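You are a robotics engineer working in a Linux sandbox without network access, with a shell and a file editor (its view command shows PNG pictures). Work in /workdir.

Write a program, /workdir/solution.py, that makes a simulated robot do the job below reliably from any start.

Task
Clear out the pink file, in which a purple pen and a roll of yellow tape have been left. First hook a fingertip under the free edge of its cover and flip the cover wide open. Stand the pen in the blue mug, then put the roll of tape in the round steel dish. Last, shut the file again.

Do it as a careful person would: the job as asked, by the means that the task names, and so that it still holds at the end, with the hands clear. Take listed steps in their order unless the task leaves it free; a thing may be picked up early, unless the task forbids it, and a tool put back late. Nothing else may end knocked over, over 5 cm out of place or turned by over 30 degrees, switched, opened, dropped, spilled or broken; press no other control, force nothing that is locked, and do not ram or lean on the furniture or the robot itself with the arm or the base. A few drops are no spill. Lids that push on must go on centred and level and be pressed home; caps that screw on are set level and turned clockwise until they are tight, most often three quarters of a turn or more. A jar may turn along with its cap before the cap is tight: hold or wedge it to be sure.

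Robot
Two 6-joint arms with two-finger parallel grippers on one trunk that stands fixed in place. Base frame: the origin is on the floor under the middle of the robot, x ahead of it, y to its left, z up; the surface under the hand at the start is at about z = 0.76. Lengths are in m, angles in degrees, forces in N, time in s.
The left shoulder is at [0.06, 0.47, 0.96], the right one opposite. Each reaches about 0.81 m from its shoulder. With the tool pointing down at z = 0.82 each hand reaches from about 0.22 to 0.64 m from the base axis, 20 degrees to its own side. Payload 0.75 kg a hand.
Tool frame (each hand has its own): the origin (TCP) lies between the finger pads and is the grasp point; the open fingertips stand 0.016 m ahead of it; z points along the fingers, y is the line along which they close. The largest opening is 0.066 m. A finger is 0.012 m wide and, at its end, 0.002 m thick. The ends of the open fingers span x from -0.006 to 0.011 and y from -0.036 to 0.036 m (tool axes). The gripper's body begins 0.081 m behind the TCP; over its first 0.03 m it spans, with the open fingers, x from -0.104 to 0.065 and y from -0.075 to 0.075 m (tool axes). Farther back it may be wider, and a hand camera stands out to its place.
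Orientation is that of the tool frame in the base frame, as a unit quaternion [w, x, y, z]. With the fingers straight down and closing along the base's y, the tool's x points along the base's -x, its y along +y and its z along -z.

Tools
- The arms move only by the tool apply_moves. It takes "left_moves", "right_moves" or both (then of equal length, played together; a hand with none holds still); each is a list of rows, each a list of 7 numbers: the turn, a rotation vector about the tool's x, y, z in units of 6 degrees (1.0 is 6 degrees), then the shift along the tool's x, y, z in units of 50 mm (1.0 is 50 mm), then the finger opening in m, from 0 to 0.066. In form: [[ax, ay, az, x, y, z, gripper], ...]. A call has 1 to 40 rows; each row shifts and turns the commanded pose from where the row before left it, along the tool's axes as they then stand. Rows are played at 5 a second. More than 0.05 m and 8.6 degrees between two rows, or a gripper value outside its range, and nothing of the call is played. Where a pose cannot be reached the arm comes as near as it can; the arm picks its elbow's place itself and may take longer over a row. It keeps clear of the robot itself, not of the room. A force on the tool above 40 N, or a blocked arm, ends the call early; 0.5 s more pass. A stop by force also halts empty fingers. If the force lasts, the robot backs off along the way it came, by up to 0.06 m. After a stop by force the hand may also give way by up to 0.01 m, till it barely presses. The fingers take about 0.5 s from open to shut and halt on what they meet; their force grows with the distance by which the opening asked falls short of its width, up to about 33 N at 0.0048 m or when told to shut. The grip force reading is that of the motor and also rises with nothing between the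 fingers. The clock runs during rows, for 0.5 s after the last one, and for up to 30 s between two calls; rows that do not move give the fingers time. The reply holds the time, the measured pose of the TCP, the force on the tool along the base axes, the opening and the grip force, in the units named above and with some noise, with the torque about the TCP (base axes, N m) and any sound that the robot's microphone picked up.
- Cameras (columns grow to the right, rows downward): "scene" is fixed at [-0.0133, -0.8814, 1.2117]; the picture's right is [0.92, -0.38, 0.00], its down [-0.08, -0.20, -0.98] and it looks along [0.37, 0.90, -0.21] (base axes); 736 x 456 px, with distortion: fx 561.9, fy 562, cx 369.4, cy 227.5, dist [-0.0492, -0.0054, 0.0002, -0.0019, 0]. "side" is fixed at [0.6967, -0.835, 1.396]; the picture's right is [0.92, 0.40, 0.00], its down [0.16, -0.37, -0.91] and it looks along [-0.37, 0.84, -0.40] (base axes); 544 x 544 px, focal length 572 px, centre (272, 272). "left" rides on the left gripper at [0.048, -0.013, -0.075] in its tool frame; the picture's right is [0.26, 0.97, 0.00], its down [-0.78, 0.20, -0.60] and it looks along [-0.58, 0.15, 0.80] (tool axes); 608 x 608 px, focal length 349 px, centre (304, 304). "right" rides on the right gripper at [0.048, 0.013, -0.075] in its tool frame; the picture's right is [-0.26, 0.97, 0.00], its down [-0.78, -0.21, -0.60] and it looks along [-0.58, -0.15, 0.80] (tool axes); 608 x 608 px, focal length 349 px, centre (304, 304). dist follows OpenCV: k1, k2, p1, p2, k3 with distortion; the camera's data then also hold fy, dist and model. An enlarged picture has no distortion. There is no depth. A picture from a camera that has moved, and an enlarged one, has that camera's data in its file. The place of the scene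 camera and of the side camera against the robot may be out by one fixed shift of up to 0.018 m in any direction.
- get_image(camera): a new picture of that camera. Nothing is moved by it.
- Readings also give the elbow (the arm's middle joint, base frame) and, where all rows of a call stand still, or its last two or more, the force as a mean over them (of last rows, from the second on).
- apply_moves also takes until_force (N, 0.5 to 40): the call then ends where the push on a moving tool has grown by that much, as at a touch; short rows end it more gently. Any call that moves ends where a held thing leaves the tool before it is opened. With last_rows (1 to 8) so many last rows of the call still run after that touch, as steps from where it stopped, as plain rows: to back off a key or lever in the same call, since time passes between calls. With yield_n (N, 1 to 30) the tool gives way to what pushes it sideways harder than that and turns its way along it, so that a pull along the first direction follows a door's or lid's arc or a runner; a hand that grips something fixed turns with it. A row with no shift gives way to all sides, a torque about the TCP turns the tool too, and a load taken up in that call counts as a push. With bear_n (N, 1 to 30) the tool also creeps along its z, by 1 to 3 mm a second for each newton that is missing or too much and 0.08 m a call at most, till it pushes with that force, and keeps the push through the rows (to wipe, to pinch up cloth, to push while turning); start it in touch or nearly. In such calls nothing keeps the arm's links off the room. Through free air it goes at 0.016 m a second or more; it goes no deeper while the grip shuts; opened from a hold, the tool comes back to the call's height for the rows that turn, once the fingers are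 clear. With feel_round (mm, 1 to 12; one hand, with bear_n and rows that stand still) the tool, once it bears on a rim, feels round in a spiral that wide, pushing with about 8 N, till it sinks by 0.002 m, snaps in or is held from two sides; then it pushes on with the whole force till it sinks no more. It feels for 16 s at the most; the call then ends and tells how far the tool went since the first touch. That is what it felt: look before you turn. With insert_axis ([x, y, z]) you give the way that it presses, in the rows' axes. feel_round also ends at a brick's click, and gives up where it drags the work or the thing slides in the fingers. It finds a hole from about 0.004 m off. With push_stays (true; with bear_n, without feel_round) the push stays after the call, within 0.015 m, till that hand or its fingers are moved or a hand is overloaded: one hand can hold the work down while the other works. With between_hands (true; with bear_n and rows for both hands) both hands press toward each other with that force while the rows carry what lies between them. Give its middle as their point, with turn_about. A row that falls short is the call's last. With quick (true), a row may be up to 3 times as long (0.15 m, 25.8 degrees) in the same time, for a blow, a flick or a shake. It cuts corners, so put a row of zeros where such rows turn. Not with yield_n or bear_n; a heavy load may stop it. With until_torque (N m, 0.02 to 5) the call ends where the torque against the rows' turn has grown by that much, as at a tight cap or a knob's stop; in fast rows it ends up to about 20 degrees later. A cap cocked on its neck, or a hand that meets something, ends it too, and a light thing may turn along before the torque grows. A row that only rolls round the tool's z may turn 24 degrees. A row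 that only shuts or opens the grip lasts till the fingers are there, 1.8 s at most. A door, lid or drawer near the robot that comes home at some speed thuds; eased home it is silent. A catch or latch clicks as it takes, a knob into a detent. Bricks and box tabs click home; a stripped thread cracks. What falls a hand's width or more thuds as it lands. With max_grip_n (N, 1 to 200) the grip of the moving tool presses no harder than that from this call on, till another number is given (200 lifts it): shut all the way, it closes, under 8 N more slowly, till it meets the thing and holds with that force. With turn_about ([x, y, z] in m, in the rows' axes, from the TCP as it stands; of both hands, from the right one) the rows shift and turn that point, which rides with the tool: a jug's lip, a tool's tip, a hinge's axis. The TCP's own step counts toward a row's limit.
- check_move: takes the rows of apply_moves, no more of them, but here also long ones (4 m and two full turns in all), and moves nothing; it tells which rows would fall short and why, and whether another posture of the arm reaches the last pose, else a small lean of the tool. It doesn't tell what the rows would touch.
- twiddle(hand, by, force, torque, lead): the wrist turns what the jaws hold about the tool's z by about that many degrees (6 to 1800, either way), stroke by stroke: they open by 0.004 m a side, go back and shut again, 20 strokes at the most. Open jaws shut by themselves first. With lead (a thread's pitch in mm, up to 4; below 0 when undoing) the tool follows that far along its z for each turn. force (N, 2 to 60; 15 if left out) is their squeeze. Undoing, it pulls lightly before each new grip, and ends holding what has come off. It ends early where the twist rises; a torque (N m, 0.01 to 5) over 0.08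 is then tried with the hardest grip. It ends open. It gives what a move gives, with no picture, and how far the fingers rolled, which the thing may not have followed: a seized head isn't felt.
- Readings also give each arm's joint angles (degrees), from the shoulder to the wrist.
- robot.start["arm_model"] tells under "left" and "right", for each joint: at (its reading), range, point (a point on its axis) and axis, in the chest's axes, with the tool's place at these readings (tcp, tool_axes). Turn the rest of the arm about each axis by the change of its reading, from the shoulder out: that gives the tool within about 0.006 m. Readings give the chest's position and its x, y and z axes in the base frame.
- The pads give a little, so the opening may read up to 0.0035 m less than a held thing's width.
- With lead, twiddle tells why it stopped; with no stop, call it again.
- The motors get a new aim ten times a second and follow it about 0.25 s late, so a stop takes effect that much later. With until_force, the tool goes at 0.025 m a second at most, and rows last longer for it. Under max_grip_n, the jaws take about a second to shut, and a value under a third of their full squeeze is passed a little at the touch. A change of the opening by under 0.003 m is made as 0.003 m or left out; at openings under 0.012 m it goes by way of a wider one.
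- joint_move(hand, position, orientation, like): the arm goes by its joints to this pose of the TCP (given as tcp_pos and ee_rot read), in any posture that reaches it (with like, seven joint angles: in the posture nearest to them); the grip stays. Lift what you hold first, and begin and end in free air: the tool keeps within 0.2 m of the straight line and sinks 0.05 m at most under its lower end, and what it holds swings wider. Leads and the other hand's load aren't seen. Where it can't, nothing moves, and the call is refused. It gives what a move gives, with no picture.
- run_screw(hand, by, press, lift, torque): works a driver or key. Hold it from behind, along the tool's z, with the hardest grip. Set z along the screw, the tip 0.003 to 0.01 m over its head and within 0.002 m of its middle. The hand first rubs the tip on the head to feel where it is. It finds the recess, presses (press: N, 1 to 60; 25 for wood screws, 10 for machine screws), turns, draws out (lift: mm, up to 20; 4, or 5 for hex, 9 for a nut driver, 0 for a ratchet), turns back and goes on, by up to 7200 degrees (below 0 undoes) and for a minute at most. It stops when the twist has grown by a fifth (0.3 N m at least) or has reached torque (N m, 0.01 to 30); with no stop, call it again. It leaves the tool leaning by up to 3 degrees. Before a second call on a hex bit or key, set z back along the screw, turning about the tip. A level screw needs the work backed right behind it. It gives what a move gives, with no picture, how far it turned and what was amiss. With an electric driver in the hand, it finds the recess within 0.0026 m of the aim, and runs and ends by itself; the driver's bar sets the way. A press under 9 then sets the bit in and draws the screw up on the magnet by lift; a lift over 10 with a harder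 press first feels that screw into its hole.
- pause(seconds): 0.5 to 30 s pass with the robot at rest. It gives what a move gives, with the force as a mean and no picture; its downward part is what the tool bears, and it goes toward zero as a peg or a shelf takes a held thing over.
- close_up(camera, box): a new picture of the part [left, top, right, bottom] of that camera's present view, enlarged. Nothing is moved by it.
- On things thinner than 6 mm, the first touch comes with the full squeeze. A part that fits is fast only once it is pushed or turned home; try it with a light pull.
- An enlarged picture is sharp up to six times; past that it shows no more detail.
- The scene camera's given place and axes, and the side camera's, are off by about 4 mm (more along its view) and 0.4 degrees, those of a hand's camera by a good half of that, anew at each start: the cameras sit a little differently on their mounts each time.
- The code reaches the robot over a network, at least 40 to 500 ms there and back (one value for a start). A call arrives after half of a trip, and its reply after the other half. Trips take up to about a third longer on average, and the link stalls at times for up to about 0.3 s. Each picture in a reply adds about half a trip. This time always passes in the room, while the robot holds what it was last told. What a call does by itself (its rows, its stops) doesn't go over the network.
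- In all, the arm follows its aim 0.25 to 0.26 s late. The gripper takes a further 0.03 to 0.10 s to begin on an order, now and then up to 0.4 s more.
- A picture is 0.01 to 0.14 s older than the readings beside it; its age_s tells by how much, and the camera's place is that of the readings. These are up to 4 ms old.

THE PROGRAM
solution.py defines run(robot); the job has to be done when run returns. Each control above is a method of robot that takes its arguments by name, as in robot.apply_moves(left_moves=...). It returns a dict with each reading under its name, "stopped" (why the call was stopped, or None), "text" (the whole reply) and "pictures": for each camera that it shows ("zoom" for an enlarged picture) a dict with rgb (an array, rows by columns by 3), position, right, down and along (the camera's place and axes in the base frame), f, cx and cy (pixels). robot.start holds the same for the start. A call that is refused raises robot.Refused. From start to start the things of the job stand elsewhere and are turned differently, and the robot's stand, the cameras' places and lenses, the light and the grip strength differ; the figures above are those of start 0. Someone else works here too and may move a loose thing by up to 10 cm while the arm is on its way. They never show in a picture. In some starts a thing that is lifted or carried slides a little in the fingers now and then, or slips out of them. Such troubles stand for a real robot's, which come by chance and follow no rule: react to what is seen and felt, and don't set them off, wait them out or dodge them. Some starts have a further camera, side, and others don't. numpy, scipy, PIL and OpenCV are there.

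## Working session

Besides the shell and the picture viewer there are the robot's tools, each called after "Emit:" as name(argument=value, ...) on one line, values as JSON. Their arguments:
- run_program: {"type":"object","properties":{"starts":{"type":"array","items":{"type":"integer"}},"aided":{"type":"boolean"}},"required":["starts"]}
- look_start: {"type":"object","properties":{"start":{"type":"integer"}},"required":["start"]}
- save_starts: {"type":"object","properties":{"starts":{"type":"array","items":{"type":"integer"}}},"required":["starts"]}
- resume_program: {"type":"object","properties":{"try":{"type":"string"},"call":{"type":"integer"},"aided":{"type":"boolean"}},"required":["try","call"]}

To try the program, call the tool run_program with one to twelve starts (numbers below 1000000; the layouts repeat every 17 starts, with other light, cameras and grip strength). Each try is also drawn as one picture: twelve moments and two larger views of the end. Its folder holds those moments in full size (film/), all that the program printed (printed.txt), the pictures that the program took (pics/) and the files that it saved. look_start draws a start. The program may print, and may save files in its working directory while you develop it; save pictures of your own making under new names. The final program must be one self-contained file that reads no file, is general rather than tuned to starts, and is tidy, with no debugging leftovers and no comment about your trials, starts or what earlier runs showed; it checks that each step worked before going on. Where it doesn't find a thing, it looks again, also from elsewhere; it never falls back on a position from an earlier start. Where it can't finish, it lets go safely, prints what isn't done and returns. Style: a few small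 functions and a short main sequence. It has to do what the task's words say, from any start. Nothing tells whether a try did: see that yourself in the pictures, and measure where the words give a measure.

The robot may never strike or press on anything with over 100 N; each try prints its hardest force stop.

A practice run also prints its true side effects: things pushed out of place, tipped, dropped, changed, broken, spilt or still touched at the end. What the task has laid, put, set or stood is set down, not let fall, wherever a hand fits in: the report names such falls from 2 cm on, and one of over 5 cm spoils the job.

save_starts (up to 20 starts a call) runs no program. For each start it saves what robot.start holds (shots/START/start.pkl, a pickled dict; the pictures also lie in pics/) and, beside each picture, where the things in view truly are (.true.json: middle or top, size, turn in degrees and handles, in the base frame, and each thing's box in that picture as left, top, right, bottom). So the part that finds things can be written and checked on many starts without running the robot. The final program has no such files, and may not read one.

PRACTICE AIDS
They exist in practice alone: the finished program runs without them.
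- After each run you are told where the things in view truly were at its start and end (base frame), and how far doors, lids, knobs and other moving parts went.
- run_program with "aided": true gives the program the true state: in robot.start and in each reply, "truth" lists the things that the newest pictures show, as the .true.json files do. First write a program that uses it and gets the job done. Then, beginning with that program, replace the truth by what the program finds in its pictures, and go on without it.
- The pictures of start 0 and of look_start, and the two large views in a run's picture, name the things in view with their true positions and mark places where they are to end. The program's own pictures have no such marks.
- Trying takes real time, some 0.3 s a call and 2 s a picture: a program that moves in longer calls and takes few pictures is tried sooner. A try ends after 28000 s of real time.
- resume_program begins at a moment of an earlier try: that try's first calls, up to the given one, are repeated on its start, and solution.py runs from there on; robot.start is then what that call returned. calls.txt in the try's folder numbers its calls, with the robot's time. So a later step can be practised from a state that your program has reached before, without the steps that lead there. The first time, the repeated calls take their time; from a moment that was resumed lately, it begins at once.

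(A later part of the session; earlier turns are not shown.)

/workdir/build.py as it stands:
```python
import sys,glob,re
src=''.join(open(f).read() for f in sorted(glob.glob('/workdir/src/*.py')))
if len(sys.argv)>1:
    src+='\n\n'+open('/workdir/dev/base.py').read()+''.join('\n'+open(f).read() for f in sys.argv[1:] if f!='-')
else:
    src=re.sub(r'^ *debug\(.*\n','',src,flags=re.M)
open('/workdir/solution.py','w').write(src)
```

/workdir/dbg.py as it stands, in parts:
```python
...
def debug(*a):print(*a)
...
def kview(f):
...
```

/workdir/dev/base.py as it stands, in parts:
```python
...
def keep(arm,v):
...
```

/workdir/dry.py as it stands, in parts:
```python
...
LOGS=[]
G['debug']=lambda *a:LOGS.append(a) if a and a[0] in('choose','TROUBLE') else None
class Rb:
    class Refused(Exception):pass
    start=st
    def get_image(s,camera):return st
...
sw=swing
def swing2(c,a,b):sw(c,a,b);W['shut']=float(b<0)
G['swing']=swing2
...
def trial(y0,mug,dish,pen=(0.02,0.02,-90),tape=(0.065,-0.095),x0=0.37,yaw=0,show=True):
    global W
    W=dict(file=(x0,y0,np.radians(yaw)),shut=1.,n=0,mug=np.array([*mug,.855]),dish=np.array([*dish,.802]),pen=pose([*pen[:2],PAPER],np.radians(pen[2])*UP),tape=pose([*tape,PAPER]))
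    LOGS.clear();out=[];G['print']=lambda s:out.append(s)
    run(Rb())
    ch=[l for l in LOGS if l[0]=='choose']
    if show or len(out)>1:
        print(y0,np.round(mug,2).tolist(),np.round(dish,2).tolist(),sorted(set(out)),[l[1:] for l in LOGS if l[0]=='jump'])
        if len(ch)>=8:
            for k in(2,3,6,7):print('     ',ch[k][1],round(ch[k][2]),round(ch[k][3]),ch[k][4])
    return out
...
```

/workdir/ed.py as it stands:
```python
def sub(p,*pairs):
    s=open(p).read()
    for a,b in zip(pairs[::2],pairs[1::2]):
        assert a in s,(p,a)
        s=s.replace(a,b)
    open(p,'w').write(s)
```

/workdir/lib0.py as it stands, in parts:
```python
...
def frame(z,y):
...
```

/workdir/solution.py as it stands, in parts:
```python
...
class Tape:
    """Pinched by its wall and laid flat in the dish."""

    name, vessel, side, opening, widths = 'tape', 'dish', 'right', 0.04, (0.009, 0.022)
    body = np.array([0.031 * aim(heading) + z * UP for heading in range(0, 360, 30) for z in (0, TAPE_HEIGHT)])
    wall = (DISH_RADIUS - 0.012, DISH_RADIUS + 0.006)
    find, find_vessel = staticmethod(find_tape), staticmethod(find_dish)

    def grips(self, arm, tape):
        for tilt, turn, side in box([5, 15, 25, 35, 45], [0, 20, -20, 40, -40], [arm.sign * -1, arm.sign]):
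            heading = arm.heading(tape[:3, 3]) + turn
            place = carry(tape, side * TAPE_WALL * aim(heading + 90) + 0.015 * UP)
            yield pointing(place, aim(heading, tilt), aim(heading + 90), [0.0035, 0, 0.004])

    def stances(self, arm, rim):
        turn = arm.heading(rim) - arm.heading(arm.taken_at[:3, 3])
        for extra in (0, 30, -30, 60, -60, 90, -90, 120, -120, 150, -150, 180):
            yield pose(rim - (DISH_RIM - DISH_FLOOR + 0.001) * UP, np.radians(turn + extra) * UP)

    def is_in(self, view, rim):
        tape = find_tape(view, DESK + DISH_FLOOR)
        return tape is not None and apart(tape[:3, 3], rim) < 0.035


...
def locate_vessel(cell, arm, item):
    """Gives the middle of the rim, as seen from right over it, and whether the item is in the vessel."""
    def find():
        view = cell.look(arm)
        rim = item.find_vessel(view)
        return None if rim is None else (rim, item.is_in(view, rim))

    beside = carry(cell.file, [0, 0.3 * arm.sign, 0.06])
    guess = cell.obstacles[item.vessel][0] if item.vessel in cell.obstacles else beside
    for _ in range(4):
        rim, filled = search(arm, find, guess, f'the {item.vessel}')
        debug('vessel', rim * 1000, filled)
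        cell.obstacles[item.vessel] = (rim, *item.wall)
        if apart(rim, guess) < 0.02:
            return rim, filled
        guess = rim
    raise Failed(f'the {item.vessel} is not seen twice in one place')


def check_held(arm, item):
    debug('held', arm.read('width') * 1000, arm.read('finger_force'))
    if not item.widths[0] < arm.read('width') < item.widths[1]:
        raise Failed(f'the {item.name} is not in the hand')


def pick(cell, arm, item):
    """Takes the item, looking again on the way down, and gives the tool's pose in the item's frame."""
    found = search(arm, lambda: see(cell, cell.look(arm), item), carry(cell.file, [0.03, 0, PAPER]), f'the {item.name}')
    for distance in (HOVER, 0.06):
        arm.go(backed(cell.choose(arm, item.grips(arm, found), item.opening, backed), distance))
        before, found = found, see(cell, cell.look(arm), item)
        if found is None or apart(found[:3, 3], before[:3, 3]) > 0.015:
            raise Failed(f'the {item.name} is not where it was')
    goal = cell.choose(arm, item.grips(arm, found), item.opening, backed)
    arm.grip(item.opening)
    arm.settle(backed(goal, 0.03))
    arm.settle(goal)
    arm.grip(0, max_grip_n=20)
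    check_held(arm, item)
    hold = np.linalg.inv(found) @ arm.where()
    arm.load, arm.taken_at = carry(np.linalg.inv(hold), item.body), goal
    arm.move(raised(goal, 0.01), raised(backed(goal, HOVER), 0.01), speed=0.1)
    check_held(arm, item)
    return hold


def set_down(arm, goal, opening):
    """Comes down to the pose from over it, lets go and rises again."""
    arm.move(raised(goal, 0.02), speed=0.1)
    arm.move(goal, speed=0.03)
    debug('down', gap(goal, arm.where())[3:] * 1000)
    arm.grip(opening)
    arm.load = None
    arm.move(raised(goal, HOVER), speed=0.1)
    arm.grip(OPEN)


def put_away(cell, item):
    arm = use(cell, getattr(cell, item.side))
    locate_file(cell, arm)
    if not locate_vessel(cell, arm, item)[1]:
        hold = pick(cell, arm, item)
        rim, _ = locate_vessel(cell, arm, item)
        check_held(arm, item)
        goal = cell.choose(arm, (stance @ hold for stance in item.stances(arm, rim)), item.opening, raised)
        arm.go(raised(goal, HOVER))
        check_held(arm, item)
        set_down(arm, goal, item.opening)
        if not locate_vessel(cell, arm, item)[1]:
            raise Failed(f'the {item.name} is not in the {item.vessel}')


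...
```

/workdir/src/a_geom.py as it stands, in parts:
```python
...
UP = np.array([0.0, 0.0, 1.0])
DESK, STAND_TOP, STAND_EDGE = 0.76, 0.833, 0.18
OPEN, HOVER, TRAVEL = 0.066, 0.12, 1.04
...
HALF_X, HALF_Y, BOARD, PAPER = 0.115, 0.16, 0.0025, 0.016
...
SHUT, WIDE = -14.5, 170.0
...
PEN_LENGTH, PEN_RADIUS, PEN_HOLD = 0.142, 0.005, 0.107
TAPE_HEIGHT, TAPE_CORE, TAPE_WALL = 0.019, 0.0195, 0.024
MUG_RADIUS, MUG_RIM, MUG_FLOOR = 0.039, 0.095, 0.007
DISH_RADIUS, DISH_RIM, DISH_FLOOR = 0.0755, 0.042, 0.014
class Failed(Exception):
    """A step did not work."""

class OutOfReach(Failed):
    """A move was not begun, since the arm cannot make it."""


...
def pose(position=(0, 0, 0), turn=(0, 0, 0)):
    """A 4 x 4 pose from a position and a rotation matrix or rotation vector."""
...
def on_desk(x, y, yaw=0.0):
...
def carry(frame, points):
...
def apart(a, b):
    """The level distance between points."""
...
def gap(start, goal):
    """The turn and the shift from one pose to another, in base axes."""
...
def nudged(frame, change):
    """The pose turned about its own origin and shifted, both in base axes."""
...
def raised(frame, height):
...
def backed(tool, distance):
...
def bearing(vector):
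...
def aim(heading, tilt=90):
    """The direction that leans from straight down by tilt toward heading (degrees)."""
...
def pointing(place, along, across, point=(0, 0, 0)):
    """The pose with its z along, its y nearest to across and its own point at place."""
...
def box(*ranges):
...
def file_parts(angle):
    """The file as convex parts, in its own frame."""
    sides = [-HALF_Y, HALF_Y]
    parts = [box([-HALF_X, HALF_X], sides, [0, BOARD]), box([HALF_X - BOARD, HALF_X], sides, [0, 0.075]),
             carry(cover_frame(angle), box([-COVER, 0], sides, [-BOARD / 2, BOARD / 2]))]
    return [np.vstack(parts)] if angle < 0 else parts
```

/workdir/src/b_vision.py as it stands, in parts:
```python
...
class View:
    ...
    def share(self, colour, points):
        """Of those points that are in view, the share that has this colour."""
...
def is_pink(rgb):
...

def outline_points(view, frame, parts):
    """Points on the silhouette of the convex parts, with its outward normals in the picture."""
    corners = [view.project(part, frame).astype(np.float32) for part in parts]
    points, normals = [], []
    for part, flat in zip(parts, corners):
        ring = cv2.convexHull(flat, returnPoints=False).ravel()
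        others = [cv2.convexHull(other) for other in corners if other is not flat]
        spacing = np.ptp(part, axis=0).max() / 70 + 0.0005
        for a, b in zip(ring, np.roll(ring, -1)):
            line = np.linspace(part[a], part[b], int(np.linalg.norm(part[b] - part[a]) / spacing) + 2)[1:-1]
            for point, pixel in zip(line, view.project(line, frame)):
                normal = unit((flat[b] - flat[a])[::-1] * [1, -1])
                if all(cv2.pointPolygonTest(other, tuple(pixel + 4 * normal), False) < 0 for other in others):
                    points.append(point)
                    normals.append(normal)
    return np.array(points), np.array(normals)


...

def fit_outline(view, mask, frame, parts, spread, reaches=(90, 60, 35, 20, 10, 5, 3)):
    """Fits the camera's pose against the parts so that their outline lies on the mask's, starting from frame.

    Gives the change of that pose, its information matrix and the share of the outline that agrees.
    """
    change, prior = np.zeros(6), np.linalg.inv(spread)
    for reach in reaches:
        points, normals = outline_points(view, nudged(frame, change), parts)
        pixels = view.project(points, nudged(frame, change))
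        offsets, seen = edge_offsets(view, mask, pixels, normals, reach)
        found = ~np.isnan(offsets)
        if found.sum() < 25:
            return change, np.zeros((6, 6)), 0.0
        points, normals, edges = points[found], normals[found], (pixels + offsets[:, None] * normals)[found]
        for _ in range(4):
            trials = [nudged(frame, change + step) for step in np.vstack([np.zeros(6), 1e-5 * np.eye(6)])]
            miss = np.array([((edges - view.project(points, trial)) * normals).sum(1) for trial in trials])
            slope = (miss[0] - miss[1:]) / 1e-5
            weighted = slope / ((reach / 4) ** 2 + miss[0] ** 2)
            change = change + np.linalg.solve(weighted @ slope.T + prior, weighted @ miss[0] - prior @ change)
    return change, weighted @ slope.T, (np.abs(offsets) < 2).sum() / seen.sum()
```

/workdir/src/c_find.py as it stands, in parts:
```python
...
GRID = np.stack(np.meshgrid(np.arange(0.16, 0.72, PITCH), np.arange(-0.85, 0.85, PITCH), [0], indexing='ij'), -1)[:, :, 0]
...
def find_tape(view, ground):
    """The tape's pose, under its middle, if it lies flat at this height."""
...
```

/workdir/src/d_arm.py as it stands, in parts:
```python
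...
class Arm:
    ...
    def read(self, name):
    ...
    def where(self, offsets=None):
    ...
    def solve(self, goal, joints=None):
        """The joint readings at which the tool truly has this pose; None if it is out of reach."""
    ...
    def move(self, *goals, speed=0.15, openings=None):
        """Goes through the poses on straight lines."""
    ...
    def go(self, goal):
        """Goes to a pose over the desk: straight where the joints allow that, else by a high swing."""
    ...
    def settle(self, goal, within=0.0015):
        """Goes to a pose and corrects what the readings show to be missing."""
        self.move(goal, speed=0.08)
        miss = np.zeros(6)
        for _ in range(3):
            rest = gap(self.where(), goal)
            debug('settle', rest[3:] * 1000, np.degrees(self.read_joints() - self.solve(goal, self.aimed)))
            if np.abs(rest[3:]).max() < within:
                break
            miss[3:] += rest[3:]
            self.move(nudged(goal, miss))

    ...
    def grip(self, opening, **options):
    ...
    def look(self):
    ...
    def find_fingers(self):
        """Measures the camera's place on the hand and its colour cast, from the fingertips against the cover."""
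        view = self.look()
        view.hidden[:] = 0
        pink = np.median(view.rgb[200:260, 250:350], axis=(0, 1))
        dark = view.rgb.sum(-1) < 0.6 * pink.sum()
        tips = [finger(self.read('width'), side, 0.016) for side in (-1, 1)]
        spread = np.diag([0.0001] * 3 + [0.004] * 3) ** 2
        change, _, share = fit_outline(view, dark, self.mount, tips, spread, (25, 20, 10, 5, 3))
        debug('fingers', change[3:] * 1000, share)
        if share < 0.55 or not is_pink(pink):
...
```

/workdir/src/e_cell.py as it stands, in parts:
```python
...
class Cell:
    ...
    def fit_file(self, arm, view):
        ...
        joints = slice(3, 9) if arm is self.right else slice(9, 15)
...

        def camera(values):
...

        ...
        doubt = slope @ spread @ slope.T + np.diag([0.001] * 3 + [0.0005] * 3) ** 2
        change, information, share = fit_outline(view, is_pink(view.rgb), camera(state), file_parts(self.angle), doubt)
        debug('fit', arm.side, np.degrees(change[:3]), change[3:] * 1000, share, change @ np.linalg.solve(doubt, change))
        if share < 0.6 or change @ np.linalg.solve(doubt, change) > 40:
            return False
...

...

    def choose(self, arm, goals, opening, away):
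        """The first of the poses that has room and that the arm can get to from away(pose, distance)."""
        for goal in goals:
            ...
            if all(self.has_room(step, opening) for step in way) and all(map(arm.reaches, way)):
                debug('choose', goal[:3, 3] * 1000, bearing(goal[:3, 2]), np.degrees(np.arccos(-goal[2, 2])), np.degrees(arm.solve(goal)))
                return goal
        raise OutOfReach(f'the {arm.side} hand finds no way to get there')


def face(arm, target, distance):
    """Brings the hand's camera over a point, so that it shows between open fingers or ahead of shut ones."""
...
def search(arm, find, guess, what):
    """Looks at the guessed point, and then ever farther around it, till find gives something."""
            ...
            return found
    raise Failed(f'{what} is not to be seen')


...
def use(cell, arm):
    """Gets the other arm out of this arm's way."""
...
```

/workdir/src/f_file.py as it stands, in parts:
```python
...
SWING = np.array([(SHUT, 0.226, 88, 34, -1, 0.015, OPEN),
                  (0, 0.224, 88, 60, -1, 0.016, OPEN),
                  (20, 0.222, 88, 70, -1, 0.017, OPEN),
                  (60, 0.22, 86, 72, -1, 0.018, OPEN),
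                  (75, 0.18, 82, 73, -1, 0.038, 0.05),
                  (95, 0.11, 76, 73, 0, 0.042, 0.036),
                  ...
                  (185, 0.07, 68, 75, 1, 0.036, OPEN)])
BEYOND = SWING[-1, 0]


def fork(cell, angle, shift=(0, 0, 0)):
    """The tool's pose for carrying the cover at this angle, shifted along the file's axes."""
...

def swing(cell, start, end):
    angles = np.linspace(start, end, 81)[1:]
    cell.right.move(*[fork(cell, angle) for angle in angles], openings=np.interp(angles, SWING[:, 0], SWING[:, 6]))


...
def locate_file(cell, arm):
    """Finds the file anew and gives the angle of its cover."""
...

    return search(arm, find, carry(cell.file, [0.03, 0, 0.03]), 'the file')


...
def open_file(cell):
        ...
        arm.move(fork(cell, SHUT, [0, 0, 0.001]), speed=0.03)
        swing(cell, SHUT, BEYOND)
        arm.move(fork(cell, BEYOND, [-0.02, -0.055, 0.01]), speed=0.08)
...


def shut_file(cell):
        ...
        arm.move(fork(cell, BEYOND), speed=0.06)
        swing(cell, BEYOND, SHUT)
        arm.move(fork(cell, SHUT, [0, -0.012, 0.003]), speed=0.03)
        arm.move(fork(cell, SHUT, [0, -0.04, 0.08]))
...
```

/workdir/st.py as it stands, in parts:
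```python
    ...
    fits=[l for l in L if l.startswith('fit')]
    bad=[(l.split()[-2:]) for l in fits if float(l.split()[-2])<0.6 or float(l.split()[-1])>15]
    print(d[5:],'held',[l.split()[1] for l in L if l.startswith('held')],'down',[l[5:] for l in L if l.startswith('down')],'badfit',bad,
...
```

View /workdir/v/m.jpg

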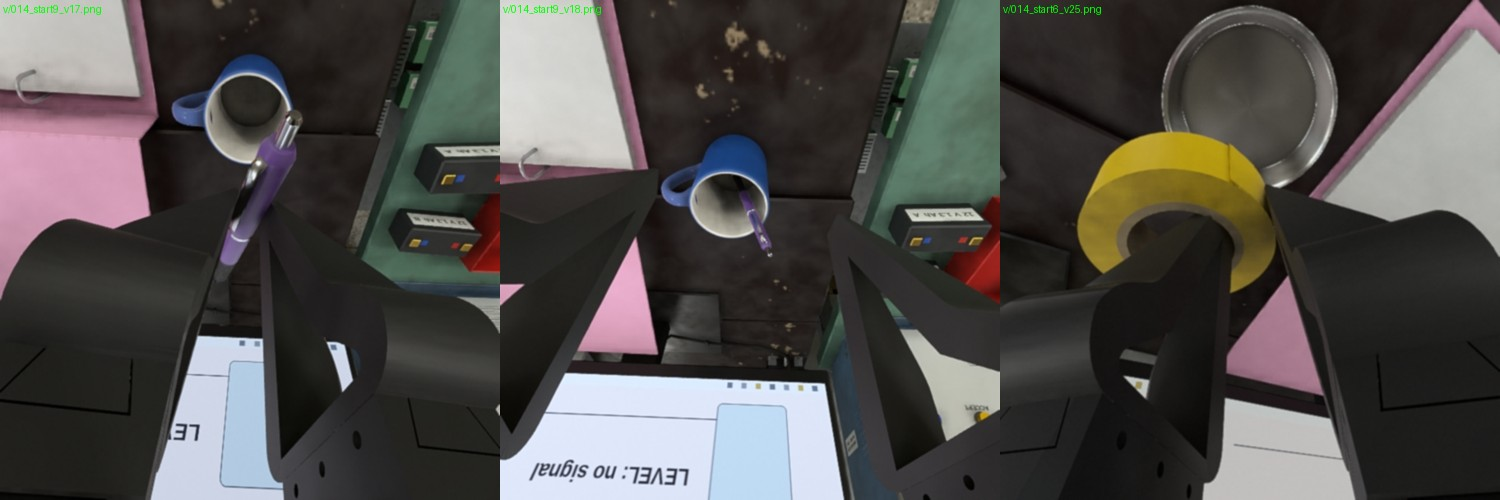

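```bash
cd /workdir; python3 - <<'E'
from ed import sub
sub('src/a_geom.py','''    """The file as convex parts, in its own frame."""''','''    """The file's pink as convex parts, and the paper that hides some of it, in the file's frame."""''',
'''    return [np.vstack(parts)] if angle < 0 else parts''','''    if angle == SHUT:
        return [np.vstack(parts)], []
    return parts, [box([-0.104, 0.1], [-0.151, 0.151], [PAPER - 0.001, PAPER])]''')
sub('src/b_vision.py','def outline_points(view, frame, parts):','def outline_points(view, frame, parts, screens):',
'''convex parts, with its outward normals in the picture."""''','''convex parts that no screen hides, with its normals in the picture."""''',
'for part in parts]\n    points','for part in parts + screens]\n    points',
'def fit_outline(view, mask, frame, parts, spread,','def fit_outline(view, mask, frame, parts, screens, spread,',
'nudged(frame, change), parts)','nudged(frame, change), parts, screens)',
'''                if all(cv2.pointPolygonTest(other, tuple(pixel + 4 * normal), False) < 0 for other in others):''',
'''                if all(cv2.pointPolygonTest(other, tuple(pixel), True) < -2 for other in others):''')
sub('src/d_arm.py','self.mount, tips, spread','self.mount, tips, [], spread',
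'''            miss[3:] += rest[3:]
''','''            miss[3:] = np.clip(miss[3:] + rest[3:], -0.012, 0.012)
''')
sub('src/e_cell.py','''        change, information, share = fit_outline(view, is_pink(view.rgb), camera(state), file_parts(self.angle), doubt)''',
'''        change, information, share = fit_outline(view, is_pink(view.rgb), camera(state), *file_parts(self.angle), doubt)''',
'''    def choose(self, arm, goals, opening, away):
        """The first of the poses that has room and that the arm can get to from away(pose, distance)."""''','''    def usable(self, arm, goals, opening, away):
        """Those of the poses that have room and that the arm can get to from away(pose, distance)."""''',
'''                return goal
        raise OutOfReach(f'the {arm.side} hand finds no way to get there')
''','''                yield goal
''','''                debug('choose', goal[:3, 3] * 1000, bearing(goal[:3, 2]), np.degrees(np.arccos(-goal[2, 2])), np.degrees(arm.solve(goal)))
''','')
sub('src/f_file.py','''def swing(cell, start, end):
    angles = np.linspace(start, end, 81)[1:]
''','''def swing(cell, angles):
''','''BEYOND = SWING[-1, 0]
''','''BEYOND = SWING[-1, 0]
ANGLES = np.r_[np.arange(SHUT + 1, 0, 0.9), np.linspace(0, BEYOND, 75)]
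''','swing(cell, SHUT, BEYOND)','swing(cell, ANGLES)','swing(cell, BEYOND, SHUT)','swing(cell, ANGLES[::-1])',
'''        arm.move(fork(cell, SHUT, [0, -0.012, 0.003]), speed=0.03)''','''        arm.move(fork(cell, SHUT, [0, -0.014, 0.005]), speed=0.02)''')
E
cat > src/g_things.py <<'E'


# ---------------------------------------------------------------- pen and tape

class Pen:
    """Held near its top by a hand that leans toward its point, and stood upright in the mug."""

    name, vessel, beside, opening, widths = 'pen', 'mug', 0.3, 0.03, (0.005, 0.015)
    body = box([-PEN_LENGTH / 2, PEN_LENGTH / 2], [-PEN_RADIUS, PEN_RADIUS], [0, 2 * PEN_RADIUS])
    wall = (0, MUG_RADIUS + 0.04)
    find, find_vessel = staticmethod(find_pen), staticmethod(find_mug)

    def grips(self, arm, pen):
        for tilt in (30, 40, 20, 10):
            yield pen @ pointing([PEN_LENGTH / 2 - PEN_HOLD, 0, 0.0005], aim(0, tilt), aim(90), [0.0091, 0, 0.016])

    def releases(self, arm, rim, hold):
        floor = rim - (MUG_RIM - MUG_FLOOR) * UP
        for lean, turn in box([0, 15], [80, 60, 100, 40, 120, 20, 0, -30, -60, -90]):
            heading = arm.heading(rim) + turn * arm.sign
            point = [PEN_LENGTH / 2, 0, PEN_RADIUS]
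            yield pointing(floor, aim(heading + 180, 90 - lean), aim(heading - 90), point) @ hold

    def is_in(self, view, rim):
        debug('purple', view.share(is_purple, GRID[apart(GRID, rim) < MUG_RADIUS - 0.003] + rim[2] * UP))
        return view.share(is_purple, GRID[apart(GRID, rim) < MUG_RADIUS - 0.003] + rim[2] * UP) > 0.01


class Tape:
    """Pinched by its wall and laid flat in the dish."""

    name, vessel, beside, opening, widths = 'tape', 'dish', -0.3, 0.04, (0.009, 0.024)
    body = np.array([0.031 * aim(heading) + z * UP for heading in range(0, 360, 30) for z in (0, TAPE_HEIGHT)])
    wall = (DISH_RADIUS - 0.012, DISH_RADIUS + 0.006)
    find, find_vessel = staticmethod(find_tape), staticmethod(find_dish)

    def grips(self, arm, tape):
        for tilt, turn, side in box([5, 15, 25, 35, 45], [0, 20, -20, 40, -40], [-arm.sign, arm.sign]):
            heading = arm.heading(tape[:3, 3]) + turn
            place = carry(tape, side * TAPE_WALL * aim(heading + 90) + 0.015 * UP)
            yield pointing(place, aim(heading, tilt), aim(heading + 90), [0.0035, 0, 0.004])

    def releases(self, arm, rim, hold):
        for turn in (0, 30, -30, 60, -60, 90, -90, 120, -120, 150, -150, 180):
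            yaw = arm.heading(rim) + turn + 90 - bearing(hold[:3, 1])
            yield pose(rim - (DISH_RIM - DISH_FLOOR) * UP, np.radians(yaw) * UP) @ hold

    def is_in(self, view, rim):
        tape = find_tape(view, DESK + DISH_FLOOR)
        return tape is not None and apart(tape[:3, 3], rim) < 0.035


def see(cell, arm, item):
    """The item's pose on the paper or on the desk in a new picture, or None."""
    view = cell.look(arm)
    for ground in (DESK + PAPER, DESK):
        found = item.find(view, ground)
        if found is not None and cell.ground(found[:3, 3]) == ground:
            debug('see', item.name, found[:3, 3] * 1000, bearing(found[:3, 0]))
            return found
    return None


def locate_vessel(cell, arm, item):
    """The middle of the vessel's rim, as seen from right over it."""
    known = cell.obstacles.get(item.vessel)
    guess = carry(cell.file, [0, item.beside, 0.06]) if known is None else known[0]
    for _ in range(4):
        rim = search(arm, lambda: item.find_vessel(cell.look(arm)), guess, f'the {item.vessel}')
        debug('vessel', rim * 1000)
        cell.obstacles[item.vessel] = (rim, *item.wall)
        if apart(rim, guess) < 0.02:
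            return rim
        guess = rim
    raise Failed(f'the {item.vessel} is not seen twice in one place')


def is_stowed(cell, arm, item, rim):
    """Whether the item shows in the vessel, from where the hand is or from a second side."""
    aside = rim + 0.06 * aim(arm.heading(rim) + 40 * arm.sign)
    return item.is_in(arm.look(), rim) or face(arm, aside, 0.19) and item.is_in(arm.look(), rim)


def plan_release(cell, arm, item, rim, hold):
    return next(cell.usable(arm, item.releases(arm, rim, hold), item.opening, raised), None)


def plan_grip(cell, arm, item, found, rim):
    """A grip on the item with which it can also be set down in the vessel, or None."""
    grips = cell.usable(arm, item.grips(arm, found), item.opening, backed)
    return next((grip for grip in grips
                 if plan_release(cell, arm, item, rim, np.linalg.inv(found) @ grip) is not None), None)


def check_held(arm, item):
    debug('held', arm.read('width') * 1000, arm.read('finger_force'))
    if not item.widths[0] < arm.read('width') < item.widths[1]:
        raise Failed(f'the {item.name} is not in the hand')


def pick(cell, arm, item, found, rim):
    """Takes the item, looking again on the way down, and gives the tool's pose in the item's frame."""
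    for distance in (HOVER, 0.06, 0.03):
        goal = plan_grip(cell, arm, item, found, rim)
        if goal is None:
            raise Failed(f'the {arm.side} hand finds no way to take the {item.name}')
        debug('grip', goal[:3, 3] * 1000, bearing(goal[:3, 2]), np.degrees(np.arccos(-goal[2, 2])), np.degrees(arm.solve(goal)))
        if distance > 0.03:
            arm.go(backed(goal, distance))
            before, found = found, see(cell, arm, item)
            if found is None or apart(found[:3, 3], before[:3, 3]) > 0.015:
                raise Failed(f'the {item.name} is not where it was')
    arm.grip(item.opening)
    arm.settle(backed(goal, 0.03))
    arm.settle(goal)
    arm.grip(0, max_grip_n=20)
    check_held(arm, item)
    hold = np.linalg.inv(found) @ arm.where()
    arm.load, arm.taken_at = carry(np.linalg.inv(hold), item.body), goal
    arm.move(raised(goal, 0.01), raised(backed(goal, HOVER), 0.01), speed=0.1)
    check_held(arm, item)
    return hold


def set_down(arm, goal, opening):
    """Comes down to the pose from over it, lets go and rises again."""
    arm.move(raised(goal, 0.02), speed=0.1)
    arm.move(goal, speed=0.03)
    debug('down', gap(goal, arm.where())[3:] * 1000)
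    arm.grip(opening)
    arm.load = None
    arm.move(raised(goal, HOVER), speed=0.1)
    arm.grip(OPEN)


def put(cell, arm, item, hold):
    goal = plan_release(cell, arm, item, locate_vessel(cell, arm, item), hold)
    if goal is None:
        raise Failed(f'the {arm.side} hand finds no way into the {item.vessel}')
    arm.go(raised(goal, HOVER))
    check_held(arm, item)
    debug(keep(arm, arm.look()), pickle.dump(hold, open(f'hold{item.name}.pkl', 'wb')))
    set_down(arm, goal, item.opening)


def put_away(cell, item):
    """Puts the item in its vessel with the arm on that side, or with the other one if only that can."""
    near, far = (cell.left, cell.right) if item.beside > 0 else (cell.right, cell.left)
    locate_file(cell, use(cell, near))
    rim = locate_vessel(cell, near, item)
    if is_stowed(cell, near, item, rim):
        return
    for arm in (near, far):
        with contextlib.suppress(NotSeen):
            found = search(use(cell, arm), lambda: see(cell, arm, item), carry(cell.file, [0.03, 0, PAPER]), item.name)
            if plan_grip(cell, arm, item, found, rim) is not None:
                break
    else:
        raise Failed(f'the {item.name} is not seen where a hand can take it')
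    put(cell, arm, item, pick(cell, arm, item, found, rim))
    if not is_stowed(cell, arm, item, locate_vessel(cell, arm, item)):
        raise Failed(f'the {item.name} is not in the {item.vessel}')
E
python3 - <<'E'
from ed import sub
sub('src/a_geom.py','''class OutOfReach''','''class NotSeen(Failed):
    """A thing was looked for in vain."""


class OutOfReach''')
sub('src/e_cell.py',"raise Failed(f'{what} is not to be seen')","raise NotSeen(f'the {what} is not to be seen')")
sub('src/g_things.py',"f'the {item.vessel}')\n        debug","item.vessel)\n        debug")
sub('src/f_file.py',"'the file')\n","'file')\n")
sub('dry.py',"def swing2(c,a,b):sw(c,a,b);W['shut']=float(b<0)","def swing2(c,a):sw(c,a);W['shut']=float(a[-1]<0)","in('choose','TROUBLE')","in('grip','TROUBLE')","l[0]=='choose'","l[0]=='grip'",
"if len(ch)>=8:\n            for k in(2,3,6,7)","if len(ch)>=6:\n            for k in(2,5)","[l[1:] for l in LOGS if l[0]=='jump']","[l[1] for l in LOGS if l[0]=='jump']","class Rb:","G['keep']=lambda *a:0\nclass Rb:")
E
cat > t22.py <<'E'
from dbg import *
np.set_printoptions(precision=1)
for n in (13,14,15,16,27,28,29,31,32):
    v=kview(f'runs/014_start2/v{n}.pkl');fr=np.linalg.inv(on_desk(0.3735,-0.1424,-0.0176))@v.frame
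    ch,_,sh=fit_outline(v,is_pink(v.rgb),fr,*file_parts(WIDE),np.diag([.005]*3+[.004]*3)**2);print(n,ch*1000,sh)
E
python3 t22.py; python3 - <<'E'
import sys;sys.path.insert(0,'/workdir')
from dry import *
trial(-0.15,(0.39,0.15),(0.36,-0.45),pen=(0.02,-0.07,-90))
trial(-0.25,(0.39,0.05),(0.36,-0.55))
trial(0.2,(0.39,0.5),(0.36,-0.1),tape=(0.03,0.0))
E
rm -f hold*.pkl; python3 build.py -
```

```text
13 [ 4.1  2.1 -0.1 -1.2 -1.6 -0. ] 1.0
14 [-2.2  0.2  2.   1.8 -4.1  0.3] 0.9823529411764705
15 [-1.5  1.4 -0.7  0.8  0.1  0.5] 0.9821428571428571
16 [-0.1  1.4  0.8  0.9  0.3  0. ] 0.9
27 [ 1.9  2.6 -0.3  1.3  0.6 -0.7] 0.9890710382513661
28 [-1.9  0.7 -0.6  0.2  2.7 -1.1] 0.9830508474576272
29 [-1.9 -0.2  6.5  3.7  0.8  1.6] 1.0
31 [-0.5 -2.1  0.4 -0.1  2.   0.3] 1.0
32 [-2.4 -1.1  6.9  4.   0.8  1.6] 0.9809523809523809
-0.15 [0.39, 0.15] [0.36, -0.45] ['All done.'] ['right', 'right']
      [ 390. -184.  795.] -90 30 [ 49.  45.  77. -19.  82. 146.]
      [ 425. -223.  795.] 31 5 [ 34.  29. 102.  -0.  44.   3.]
-0.25 [0.39, 0.05] [0.36, -0.55] ['All done.'] ['right', 'right', 'right']
      [ 390. -194.  795.] -90 30 [ 49.  44.  80. -20.  80. 146.]
      [ 446. -367.  795.] 18 5 [ 15.  24. 113.   0.  39.  -4.]
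0.2 [0.39, 0.5] [0.36, -0.1] ['All done.'] ['right', 'right']
      [390. 256. 795.] -90 30 [  19.   23.  121.   52.   37. -114.]
      [386. 180. 796.] -38 25 [ 42.  22. 120.  -7.  13.  11.]
```

```bash
cd /workdir; sed -i 's/if share < 0.6 or change/if share < 0.7 or change/' src/e_cell.py; sed -i 's/float(l.split()\[-2\])<0.6/0<float(l.split()[-2])<0.85/' st.py; python3 build.py -
```

```text
(no output)
```

Emit:
run_program(starts=[12,13,14,15,16,19,20,22,24,26,28,36], aided=true)

```text
start 12: the program ran to its end; ended at 234 s after 120 calls; force stops 0; side effects: none; picture: runs/015_start12/film.png
truly, at the start (base frame, m): file cover middle [0.371, 0.15, 0.807], turned to -14.5 degrees (shut -15.0, open 170.0); mug blue top [0.319, 0.403, 0.767], turned -30.0 degrees; insulating tape middle [0.435, 0.055, 0.785], turned -90.0 degrees; parts dish top [0.296, -0.139, 0.774], turned 4.0 degrees; mug middle [0.334, 0.394, 0.807], turned -30.0 degrees; spiral notebook middle [0.31, -0.41, 0.765], turned 6.0 degrees; lever arch file middle [0.37, 0.15, 0.797], turned -180.0 degrees
truly, at the end (base frame, m): file cover middle [0.372, 0.153, 0.807], turned to -14.5 degrees (shut -15.0, open 170.0); pen middle [0.318, 0.411, 0.825], turned -75.0 degrees; mug blue top [0.319, 0.403, 0.767], turned -30.0 degrees; insulating tape middle [0.298, -0.141, 0.783], turned -93.0 degrees; parts dish top [0.296, -0.139, 0.774], turned 4.0 degrees; mug middle [0.334, 0.394, 0.807], turned -30.0 degrees; spiral notebook middle [0.31, -0.41, 0.765], turned 6.0 degrees
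truly, parts that move: file cover turns from -15 (shut) to 170 (open) degrees: -14.5 at the start, -14.5 to 170 on the way, -14.5 at the end; left monitor power button slides from 0 (shut) to 2 (open) mm: -0 at the start, -0 to -0 on the way, -0 at the end
All done.

start 13: the program ran to its end; ended at 195 s after 118 calls; force stops 0; side effects: none; picture: runs/015_start13/film.png
truly, at the start (base frame, m): file cover middle [0.371, 0.15, 0.807], turned to -14.5 degrees (shut -15.0, open 170.0); mug blue top [0.362, 0.424, 0.767], turned -92.0 degrees; insulating tape middle [0.435, 0.055, 0.785], turned -90.0 degrees; parts dish top [0.389, -0.171, 0.774], turned -117.0 degrees; spiral notebook middle [0.31, -0.41, 0.765], turned 6.0 degrees; lever arch file middle [0.37, 0.15, 0.797], turned -180.0 degrees; mug middle [0.361, 0.406, 0.807], turned -92.0 degrees
truly, at the end (base frame, m): file cover middle [0.371, 0.152, 0.807], turned to -14.5 degrees (shut -15.0, open 170.0); pen middle [0.362, 0.446, 0.833], turned -91.0 degrees; mug blue top [0.362, 0.424, 0.767], turned -92.0 degrees; insulating tape middle [0.388, -0.17, 0.783], turned -100.0 degrees; parts dish top [0.389, -0.171, 0.774], turned -117.0 degrees; mug middle [0.361, 0.406, 0.807], turned -92.0 degrees; spiral notebook middle [0.31, -0.41, 0.765], turned 6.0 degrees
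truly, parts that move: file cover turns from -15 (shut) to 170 (open) degrees: -14.5 at the start, -14.5 to 170 on the way, -14.5 at the end; left monitor power button slides from 0 (shut) to 2 (open) mm: -0 at the start, -0 to -0 on the way, -0 at the end
All done.

start 14: the program ran to its end; ended at 230 s after 117 calls; force stops 0; side effects: none; picture: runs/015_start14/film.png
truly, at the start (base frame, m): file cover middle [0.371, 0.15, 0.807], turned to -14.5 degrees (shut -15.0, open 170.0); mug blue top [0.453, 0.505, 0.767], turned -169.0 degrees; insulating tape middle [0.435, 0.055, 0.785], turned -90.0 degrees; parts dish top [0.305, -0.172, 0.774], turned 124.0 degrees; spiral notebook middle [0.31, -0.41, 0.765], turned 6.0 degrees; lever arch file middle [0.37, 0.15, 0.797], turned -180.0 degrees; mug middle [0.435, 0.502, 0.807], turned -169.0 degrees
truly, at the end (base frame, m): file cover middle [0.372, 0.154, 0.807], turned to -14.5 degrees (shut -15.0, open 170.0); pen middle [0.461, 0.525, 0.834], turned -111.0 degrees; mug blue top [0.453, 0.505, 0.767], turned -169.0 degrees; insulating tape middle [0.304, -0.172, 0.783], turned -65.0 degrees; parts dish top [0.305, -0.172, 0.774], turned 125.0 degrees; mug middle [0.435, 0.502, 0.807], turned -169.0 degrees; spiral notebook middle [0.31, -0.41, 0.765], turned 6.0 degrees
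truly, parts that move: file cover turns from -15 (shut) to 170 (open) degrees: -14.5 at the start, -14.5 to 170 on the way, -14.5 at the end; left monitor power button slides from 0 (shut) to 2 (open) mm: -0 at the start, -0 to -0 on the way, -0 at the end; annunciator reset button slides from 0 (shut) to 4 (open) mm: -0 at the start, -0 to -0 on the way, -0 at the end
All done.

start 15: the program ran to its end; ended at 197 s after 118 calls; force stops 0; side effects: none; picture: runs/015_start15/film.png
truly, at the start (base frame, m): file cover middle [0.371, 0.15, 0.807], turned to -14.5 degrees (shut -15.0, open 170.0); mug blue top [0.311, 0.387, 0.767], turned 120.0 degrees; insulating tape middle [0.435, 0.055, 0.785], turned -90.0 degrees; parts dish top [0.421, -0.177, 0.774], turned -56.0 degrees; mug middle [0.302, 0.403, 0.807], turned 120.0 degrees; spiral notebook middle [0.31, -0.41, 0.765], turned 6.0 degrees; lever arch file middle [0.37, 0.15, 0.797], turned -180.0 degrees
truly, at the end (base frame, m): file cover middle [0.373, 0.152, 0.807], turned to -14.5 degrees (shut -15.0, open 170.0); pen middle [0.309, 0.409, 0.833], turned -85.0 degrees; mug blue top [0.311, 0.387, 0.767], turned 120.0 degrees; insulating tape middle [0.424, -0.173, 0.783], turned -95.0 degrees; parts dish top [0.421, -0.177, 0.774], turned -56.0 degrees; mug middle [0.302, 0.403, 0.807], turned 120.0 degrees; spiral notebook middle [0.31, -0.41, 0.765], turned 6.0 degrees
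truly, parts that move: file cover turns from -15 (shut) to 170 (open) degrees: -14.5 at the start, -14.5 to 170 on the way, -14.5 at the end; left monitor power button slides from 0 (shut) to 2 (open) mm: -0 at the start, -0 to -0 on the way, -0 at the end
All done.

start 16: the program ran to its end; ended at 210 s after 118 calls; force stops 0; side effects: none; picture: runs/015_start16/film.png
truly, at the start (base frame, m): file cover middle [0.371, 0.1, 0.807], turned to -14.5 degrees (shut -15.0, open 170.0); mug blue top [0.368, 0.348, 0.767], turned 0.0 degrees; insulating tape middle [0.435, 0.005, 0.785], turned -90.0 degrees; parts dish top [0.294, -0.188, 0.774], turned -163.0 degrees; spiral notebook middle [0.31, -0.46, 0.765], turned 6.0 degrees; mug middle [0.386, 0.348, 0.807], turned 0.0 degrees; lever arch file middle [0.37, 0.1, 0.797], turned -180.0 degrees
truly, at the end (base frame, m): file cover middle [0.372, 0.104, 0.807], turned to -14.5 degrees (shut -15.0, open 170.0); pen middle [0.37, 0.356, 0.825], turned -96.0 degrees; insulating tape middle [0.297, -0.183, 0.783], turned -84.0 degrees; parts dish top [0.294, -0.188, 0.774], turned -163.0 degrees; spiral notebook middle [0.31, -0.46, 0.765], turned 6.0 degrees; mug middle [0.386, 0.348, 0.807], turned 0.0 degrees
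truly, parts that move: file cover turns from -15 (shut) to 170 (open) degrees: -14.5 at the start, -14.5 to 170 on the way, -14.5 at the end; left monitor power button slides from 0 (shut) to 2 (open) mm: -0 at the start, -0 to -0 on the way, -0 at the end
All done.

start 19: the program ran to its end; ended at 261 s after 148 calls; force stops 0; side effects: none; picture: runs/015_start19/film.png
truly, at the start (base frame, m): file cover middle [0.371, -0.15, 0.807], turned to -14.5 degrees (shut -15.0, open 170.0); mug blue top [0.314, 0.154, 0.767], turned -30.0 degrees; insulating tape middle [0.435, -0.245, 0.785], turned -90.0 degrees; parts dish top [0.375, -0.419, 0.774], turned -6.0 degrees; steel parts dish middle [0.375, -0.419, 0.781], turned -6.0 degrees
truly, at the end (base frame, m): file cover middle [0.374, -0.145, 0.807], turned to -14.5 degrees (shut -15.0, open 170.0); pen middle [0.304, 0.151, 0.826], turned 64.0 degrees; mug blue top [0.314, 0.154, 0.767], turned -30.0 degrees; insulating tape middle [0.373, -0.418, 0.783], turned -116.0 degrees; parts dish top [0.375, -0.419, 0.774], turned -6.0 degrees; steel parts dish middle [0.375, -0.419, 0.781], turned -6.0 degrees; spiral notebook middle [0.31, -0.71, 0.765], turned 6.0 degrees; standby battery middle [0.53, 0.39, 0.788], turned -87.0 degrees
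truly, parts that move: file cover turns from -15 (shut) to 170 (open) degrees: -14.5 at the start, -14.5 to 170 on the way, -14.5 at the end; left monitor power button slides from 0 (shut) to 2 (open) mm: -0 at the start, -0 to -0 on the way, -0 at the end
Trouble: the pen is not in the hand.
All done.

start 20: the program ran to its end; ended at 192 s after 126 calls; force stops 0; side effects: none; picture: runs/015_start20/film.png
truly, at the start (base frame, m): file cover middle [0.371, -0.15, 0.807], turned to -14.5 degrees (shut -15.0, open 170.0); mug blue top [0.422, 0.175, 0.767], turned -48.0 degrees; insulating tape middle [0.435, -0.245, 0.785], turned -90.0 degrees; parts dish top [0.416, -0.427, 0.774], turned 24.0 degrees; lever arch file middle [0.37, -0.15, 0.797], turned 180.0 degrees; steel parts dish middle [0.416, -0.427, 0.781], turned 24.0 degrees; standby battery middle [0.53, 0.39, 0.788], turned -87.0 degrees
truly, at the end (base frame, m): file cover middle [0.373, -0.142, 0.807], turned to -14.5 degrees (shut -15.0, open 170.0); pen middle [0.413, 0.155, 0.835], turned 71.0 degrees; mug blue top [0.422, 0.175, 0.767], turned -48.0 degrees; insulating tape middle [0.414, -0.427, 0.783], turned -118.0 degrees; parts dish top [0.416, -0.427, 0.774], turned 24.0 degrees; steel parts dish middle [0.416, -0.427, 0.781], turned 24.0 degrees; spiral notebook middle [0.31, -0.71, 0.765], turned 6.0 degrees
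truly, parts that move: file cover turns from -15 (shut) to 170 (open) degrees: -14.5 at the start, -14.5 to 170 on the way, -14.5 at the end; left monitor power button slides from 0 (shut) to 2 (open) mm: -0 at the start, -0 to -0 on the way, -0 at the end
All done.

start 22: the program ran to its end; ended at 212 s after 146 calls; force stops 0; side effects: none; picture: runs/015_start22/film.png
truly, at the start (base frame, m): file cover middle [0.371, -0.15, 0.807], turned to -14.5 degrees (shut -15.0, open 170.0); mug blue top [0.344, 0.097, 0.767], turned 162.0 degrees; insulating tape middle [0.435, -0.245, 0.785], turned -90.0 degrees; parts dish top [0.432, -0.48, 0.774], turned -78.0 degrees; lever arch file middle [0.37, -0.15, 0.797], turned -180.0 degrees; standby battery middle [0.53, 0.39, 0.788], turned -87.0 degrees; steel parts dish middle [0.432, -0.48, 0.781], turned -78.0 degrees
truly, at the end (base frame, m): file cover middle [0.372, -0.145, 0.807], turned to -14.5 degrees (shut -15.0, open 170.0); pen middle [0.325, 0.088, 0.833], turned 48.0 degrees; mug blue top [0.344, 0.097, 0.767], turned 162.0 degrees; insulating tape middle [0.432, -0.481, 0.783], turned -126.0 degrees; parts dish top [0.432, -0.48, 0.774], turned -78.0 degrees; steel parts dish middle [0.432, -0.48, 0.781], turned -78.0 degrees; spiral notebook middle [0.31, -0.71, 0.765], turned 6.0 degrees
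truly, parts that move: file cover turns from -15 (shut) to 170 (open) degrees: -14.5 at the start, -14.5 to 170 on the way, -14.5 at the end; left monitor power button slides from 0 (shut) to 2 (open) mm: -0 at the start, -0 to -0 on the way, -0 at the end
Trouble: the pen is not in the hand.
All done.

start 24: the program ran to its end; ended at 224 s after 121 calls; force stops 0; side effects: none; picture: runs/015_start24/film.png
truly, at the start (base frame, m): file cover middle [0.371, 0.2, 0.807], turned to -14.5 degrees (shut -15.0, open 170.0); mug blue top [0.345, 0.544, 0.767], turned -159.0 degrees; insulating tape middle [0.435, 0.105, 0.785], turned -90.0 degrees; parts dish top [0.355, -0.119, 0.774], turned -1.0 degrees; lever arch file middle [0.37, 0.2, 0.797], turned -180.0 degrees; spiral notebook middle [0.31, -0.36, 0.765], turned 6.0 degrees; mug middle [0.328, 0.538, 0.807], turned -159.0 degrees
truly, at the end (base frame, m): file cover middle [0.373, 0.204, 0.807], turned to -14.5 degrees (shut -15.0, open 170.0); pen middle [0.329, 0.56, 0.834], turned -51.0 degrees; mug blue top [0.345, 0.544, 0.767], turned -159.0 degrees; insulating tape middle [0.355, -0.113, 0.783], turned -58.0 degrees; parts dish top [0.355, -0.119, 0.774], turned -1.0 degrees; mug middle [0.328, 0.538, 0.807], turned -159.0 degrees; spiral notebook middle [0.31, -0.36, 0.765], turned 6.0 degrees
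truly, parts that move: file cover turns from -15 (shut) to 170 (open) degrees: -14.5 at the start, -14.5 to 170 on the way, -14.5 at the end; left monitor power button slides from 0 (shut) to 2 (open) mm: -0 at the start, -0 to -0 on the way, -0 at the end
All done.

start 26: the program ran to its end; ended at 224 s after 150 calls; force stops 0; side effects: none; picture: runs/015_start26/film.png
truly, at the start (base frame, m): file cover middle [0.371, 0.1, 0.807], turned to -14.5 degrees (shut -15.0, open 170.0); insulating tape middle [0.435, 0.005, 0.785], turned -90.0 degrees; parts dish top [0.336, -0.188, 0.774], turned -33.0 degrees; spiral notebook middle [0.31, -0.46, 0.765], turned 6.0 degrees; lever arch file middle [0.37, 0.1, 0.797], turned -180.0 degrees; mug middle [0.462, 0.357, 0.807], turned -89.0 degrees
truly, at the end (base frame, m): file cover middle [0.372, 0.105, 0.807], turned to -14.5 degrees (shut -15.0, open 170.0); pen middle [0.448, 0.393, 0.835], turned -56.0 degrees; insulating tape middle [0.334, -0.188, 0.783], turned -95.0 degrees; parts dish top [0.336, -0.188, 0.774], turned -33.0 degrees; spiral notebook middle [0.31, -0.46, 0.765], turned 6.0 degrees; mug middle [0.462, 0.357, 0.807], turned -89.0 degrees
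truly, parts that move: file cover turns from -15 (shut) to 170 (open) degrees: -14.5 at the start, -14.5 to 170 on the way, -14.5 at the end; left monitor power button slides from 0 (shut) to 2 (open) mm: -0 at the start, -0 to -0 on the way, -0 at the end
Trouble: the left arm was stopped: stopped in row 5 (left hand): the held thing left the tool; the commanded pose is now the measured one.
All done.

start 28: the program ran to its end; ended at 183 s after 118 calls; force stops 0; side effects: none; picture: runs/015_start28/film.png
truly, at the start (base frame, m): file cover middle [0.371, -0.15, 0.807], turned to -14.5 degrees (shut -15.0, open 170.0); pen middle [0.39, -0.13, 0.781], turned -90.0 degrees; mug blue top [0.365, 0.12, 0.767], turned 63.0 degrees; insulating tape middle [0.435, -0.245, 0.785], turned -90.0 degrees; parts dish top [0.308, -0.435, 0.774], turned 59.0 degrees; steel parts dish middle [0.308, -0.435, 0.781], turned 59.0 degrees; lever arch file middle [0.37, -0.15, 0.797], turned -180.0 degrees; standby battery middle [0.53, 0.39, 0.788], turned -87.0 degrees
truly, at the end (base frame, m): file cover middle [0.372, -0.146, 0.807], turned to -14.5 degrees (shut -15.0, open 170.0); pen middle [0.36, 0.114, 0.826], turned 33.0 degrees; mug blue top [0.365, 0.12, 0.767], turned 63.0 degrees; insulating tape middle [0.307, -0.435, 0.783], turned -114.0 degrees; parts dish top [0.308, -0.435, 0.774], turned 59.0 degrees; steel parts dish middle [0.308, -0.435, 0.781], turned 59.0 degrees; spiral notebook middle [0.31, -0.71, 0.765], turned 6.0 degrees; standby battery middle [0.53, 0.39, 0.788], turned -87.0 degrees
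truly, parts that move: file cover turns from -15 (shut) to 170 (open) degrees: -14.5 at the start, -14.5 to 170 on the way, -14.5 at the end; left monitor power button slides from 0 (shut) to 2 (open) mm: -0 at the start, -0 to -0 on the way, -0 at the end
All done.

start 36: the program ran to its end; ended at 185 s after 123 calls; force stops 0; side effects: none; picture: runs/015_start36/film.png
truly, at the start (base frame, m): file cover middle [0.371, -0.15, 0.807], turned to -14.5 degrees (shut -15.0, open 170.0); mug blue top [0.314, 0.154, 0.767], turned -30.0 degrees; insulating tape middle [0.435, -0.245, 0.785], turned -90.0 degrees; parts dish top [0.375, -0.419, 0.774], turned -6.0 degrees; steel parts dish middle [0.375, -0.419, 0.781], turned -6.0 degrees; lever arch file middle [0.37, -0.15, 0.797], turned 180.0 degrees; standby battery middle [0.53, 0.39, 0.788], turned -87.0 degrees
truly, at the end (base frame, m): file cover middle [0.376, -0.145, 0.807], turned to -14.5 degrees (shut -15.0, open 170.0); pen middle [0.31, 0.147, 0.826], turned 27.0 degrees; mug blue top [0.314, 0.154, 0.767], turned -30.0 degrees; insulating tape middle [0.379, -0.421, 0.783], turned -106.0 degrees; parts dish top [0.375, -0.419, 0.774], turned -6.0 degrees; steel parts dish middle [0.375, -0.419, 0.781], turned -6.0 degrees; spiral notebook middle [0.31, -0.71, 0.765], turned 6.0 degrees; standby battery middle [0.53, 0.39, 0.788], turned -87.0 degrees
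truly, parts that move: file cover turns from -15 (shut) to 170 (open) degrees: -14.5 at the start, -14.5 to 170 on the way, -14.5 at the end; left monitor power button slides from 0 (shut) to 2 (open) mm: -0 at the start, -0 to -0 on the way, -0 at the end
All done.
```

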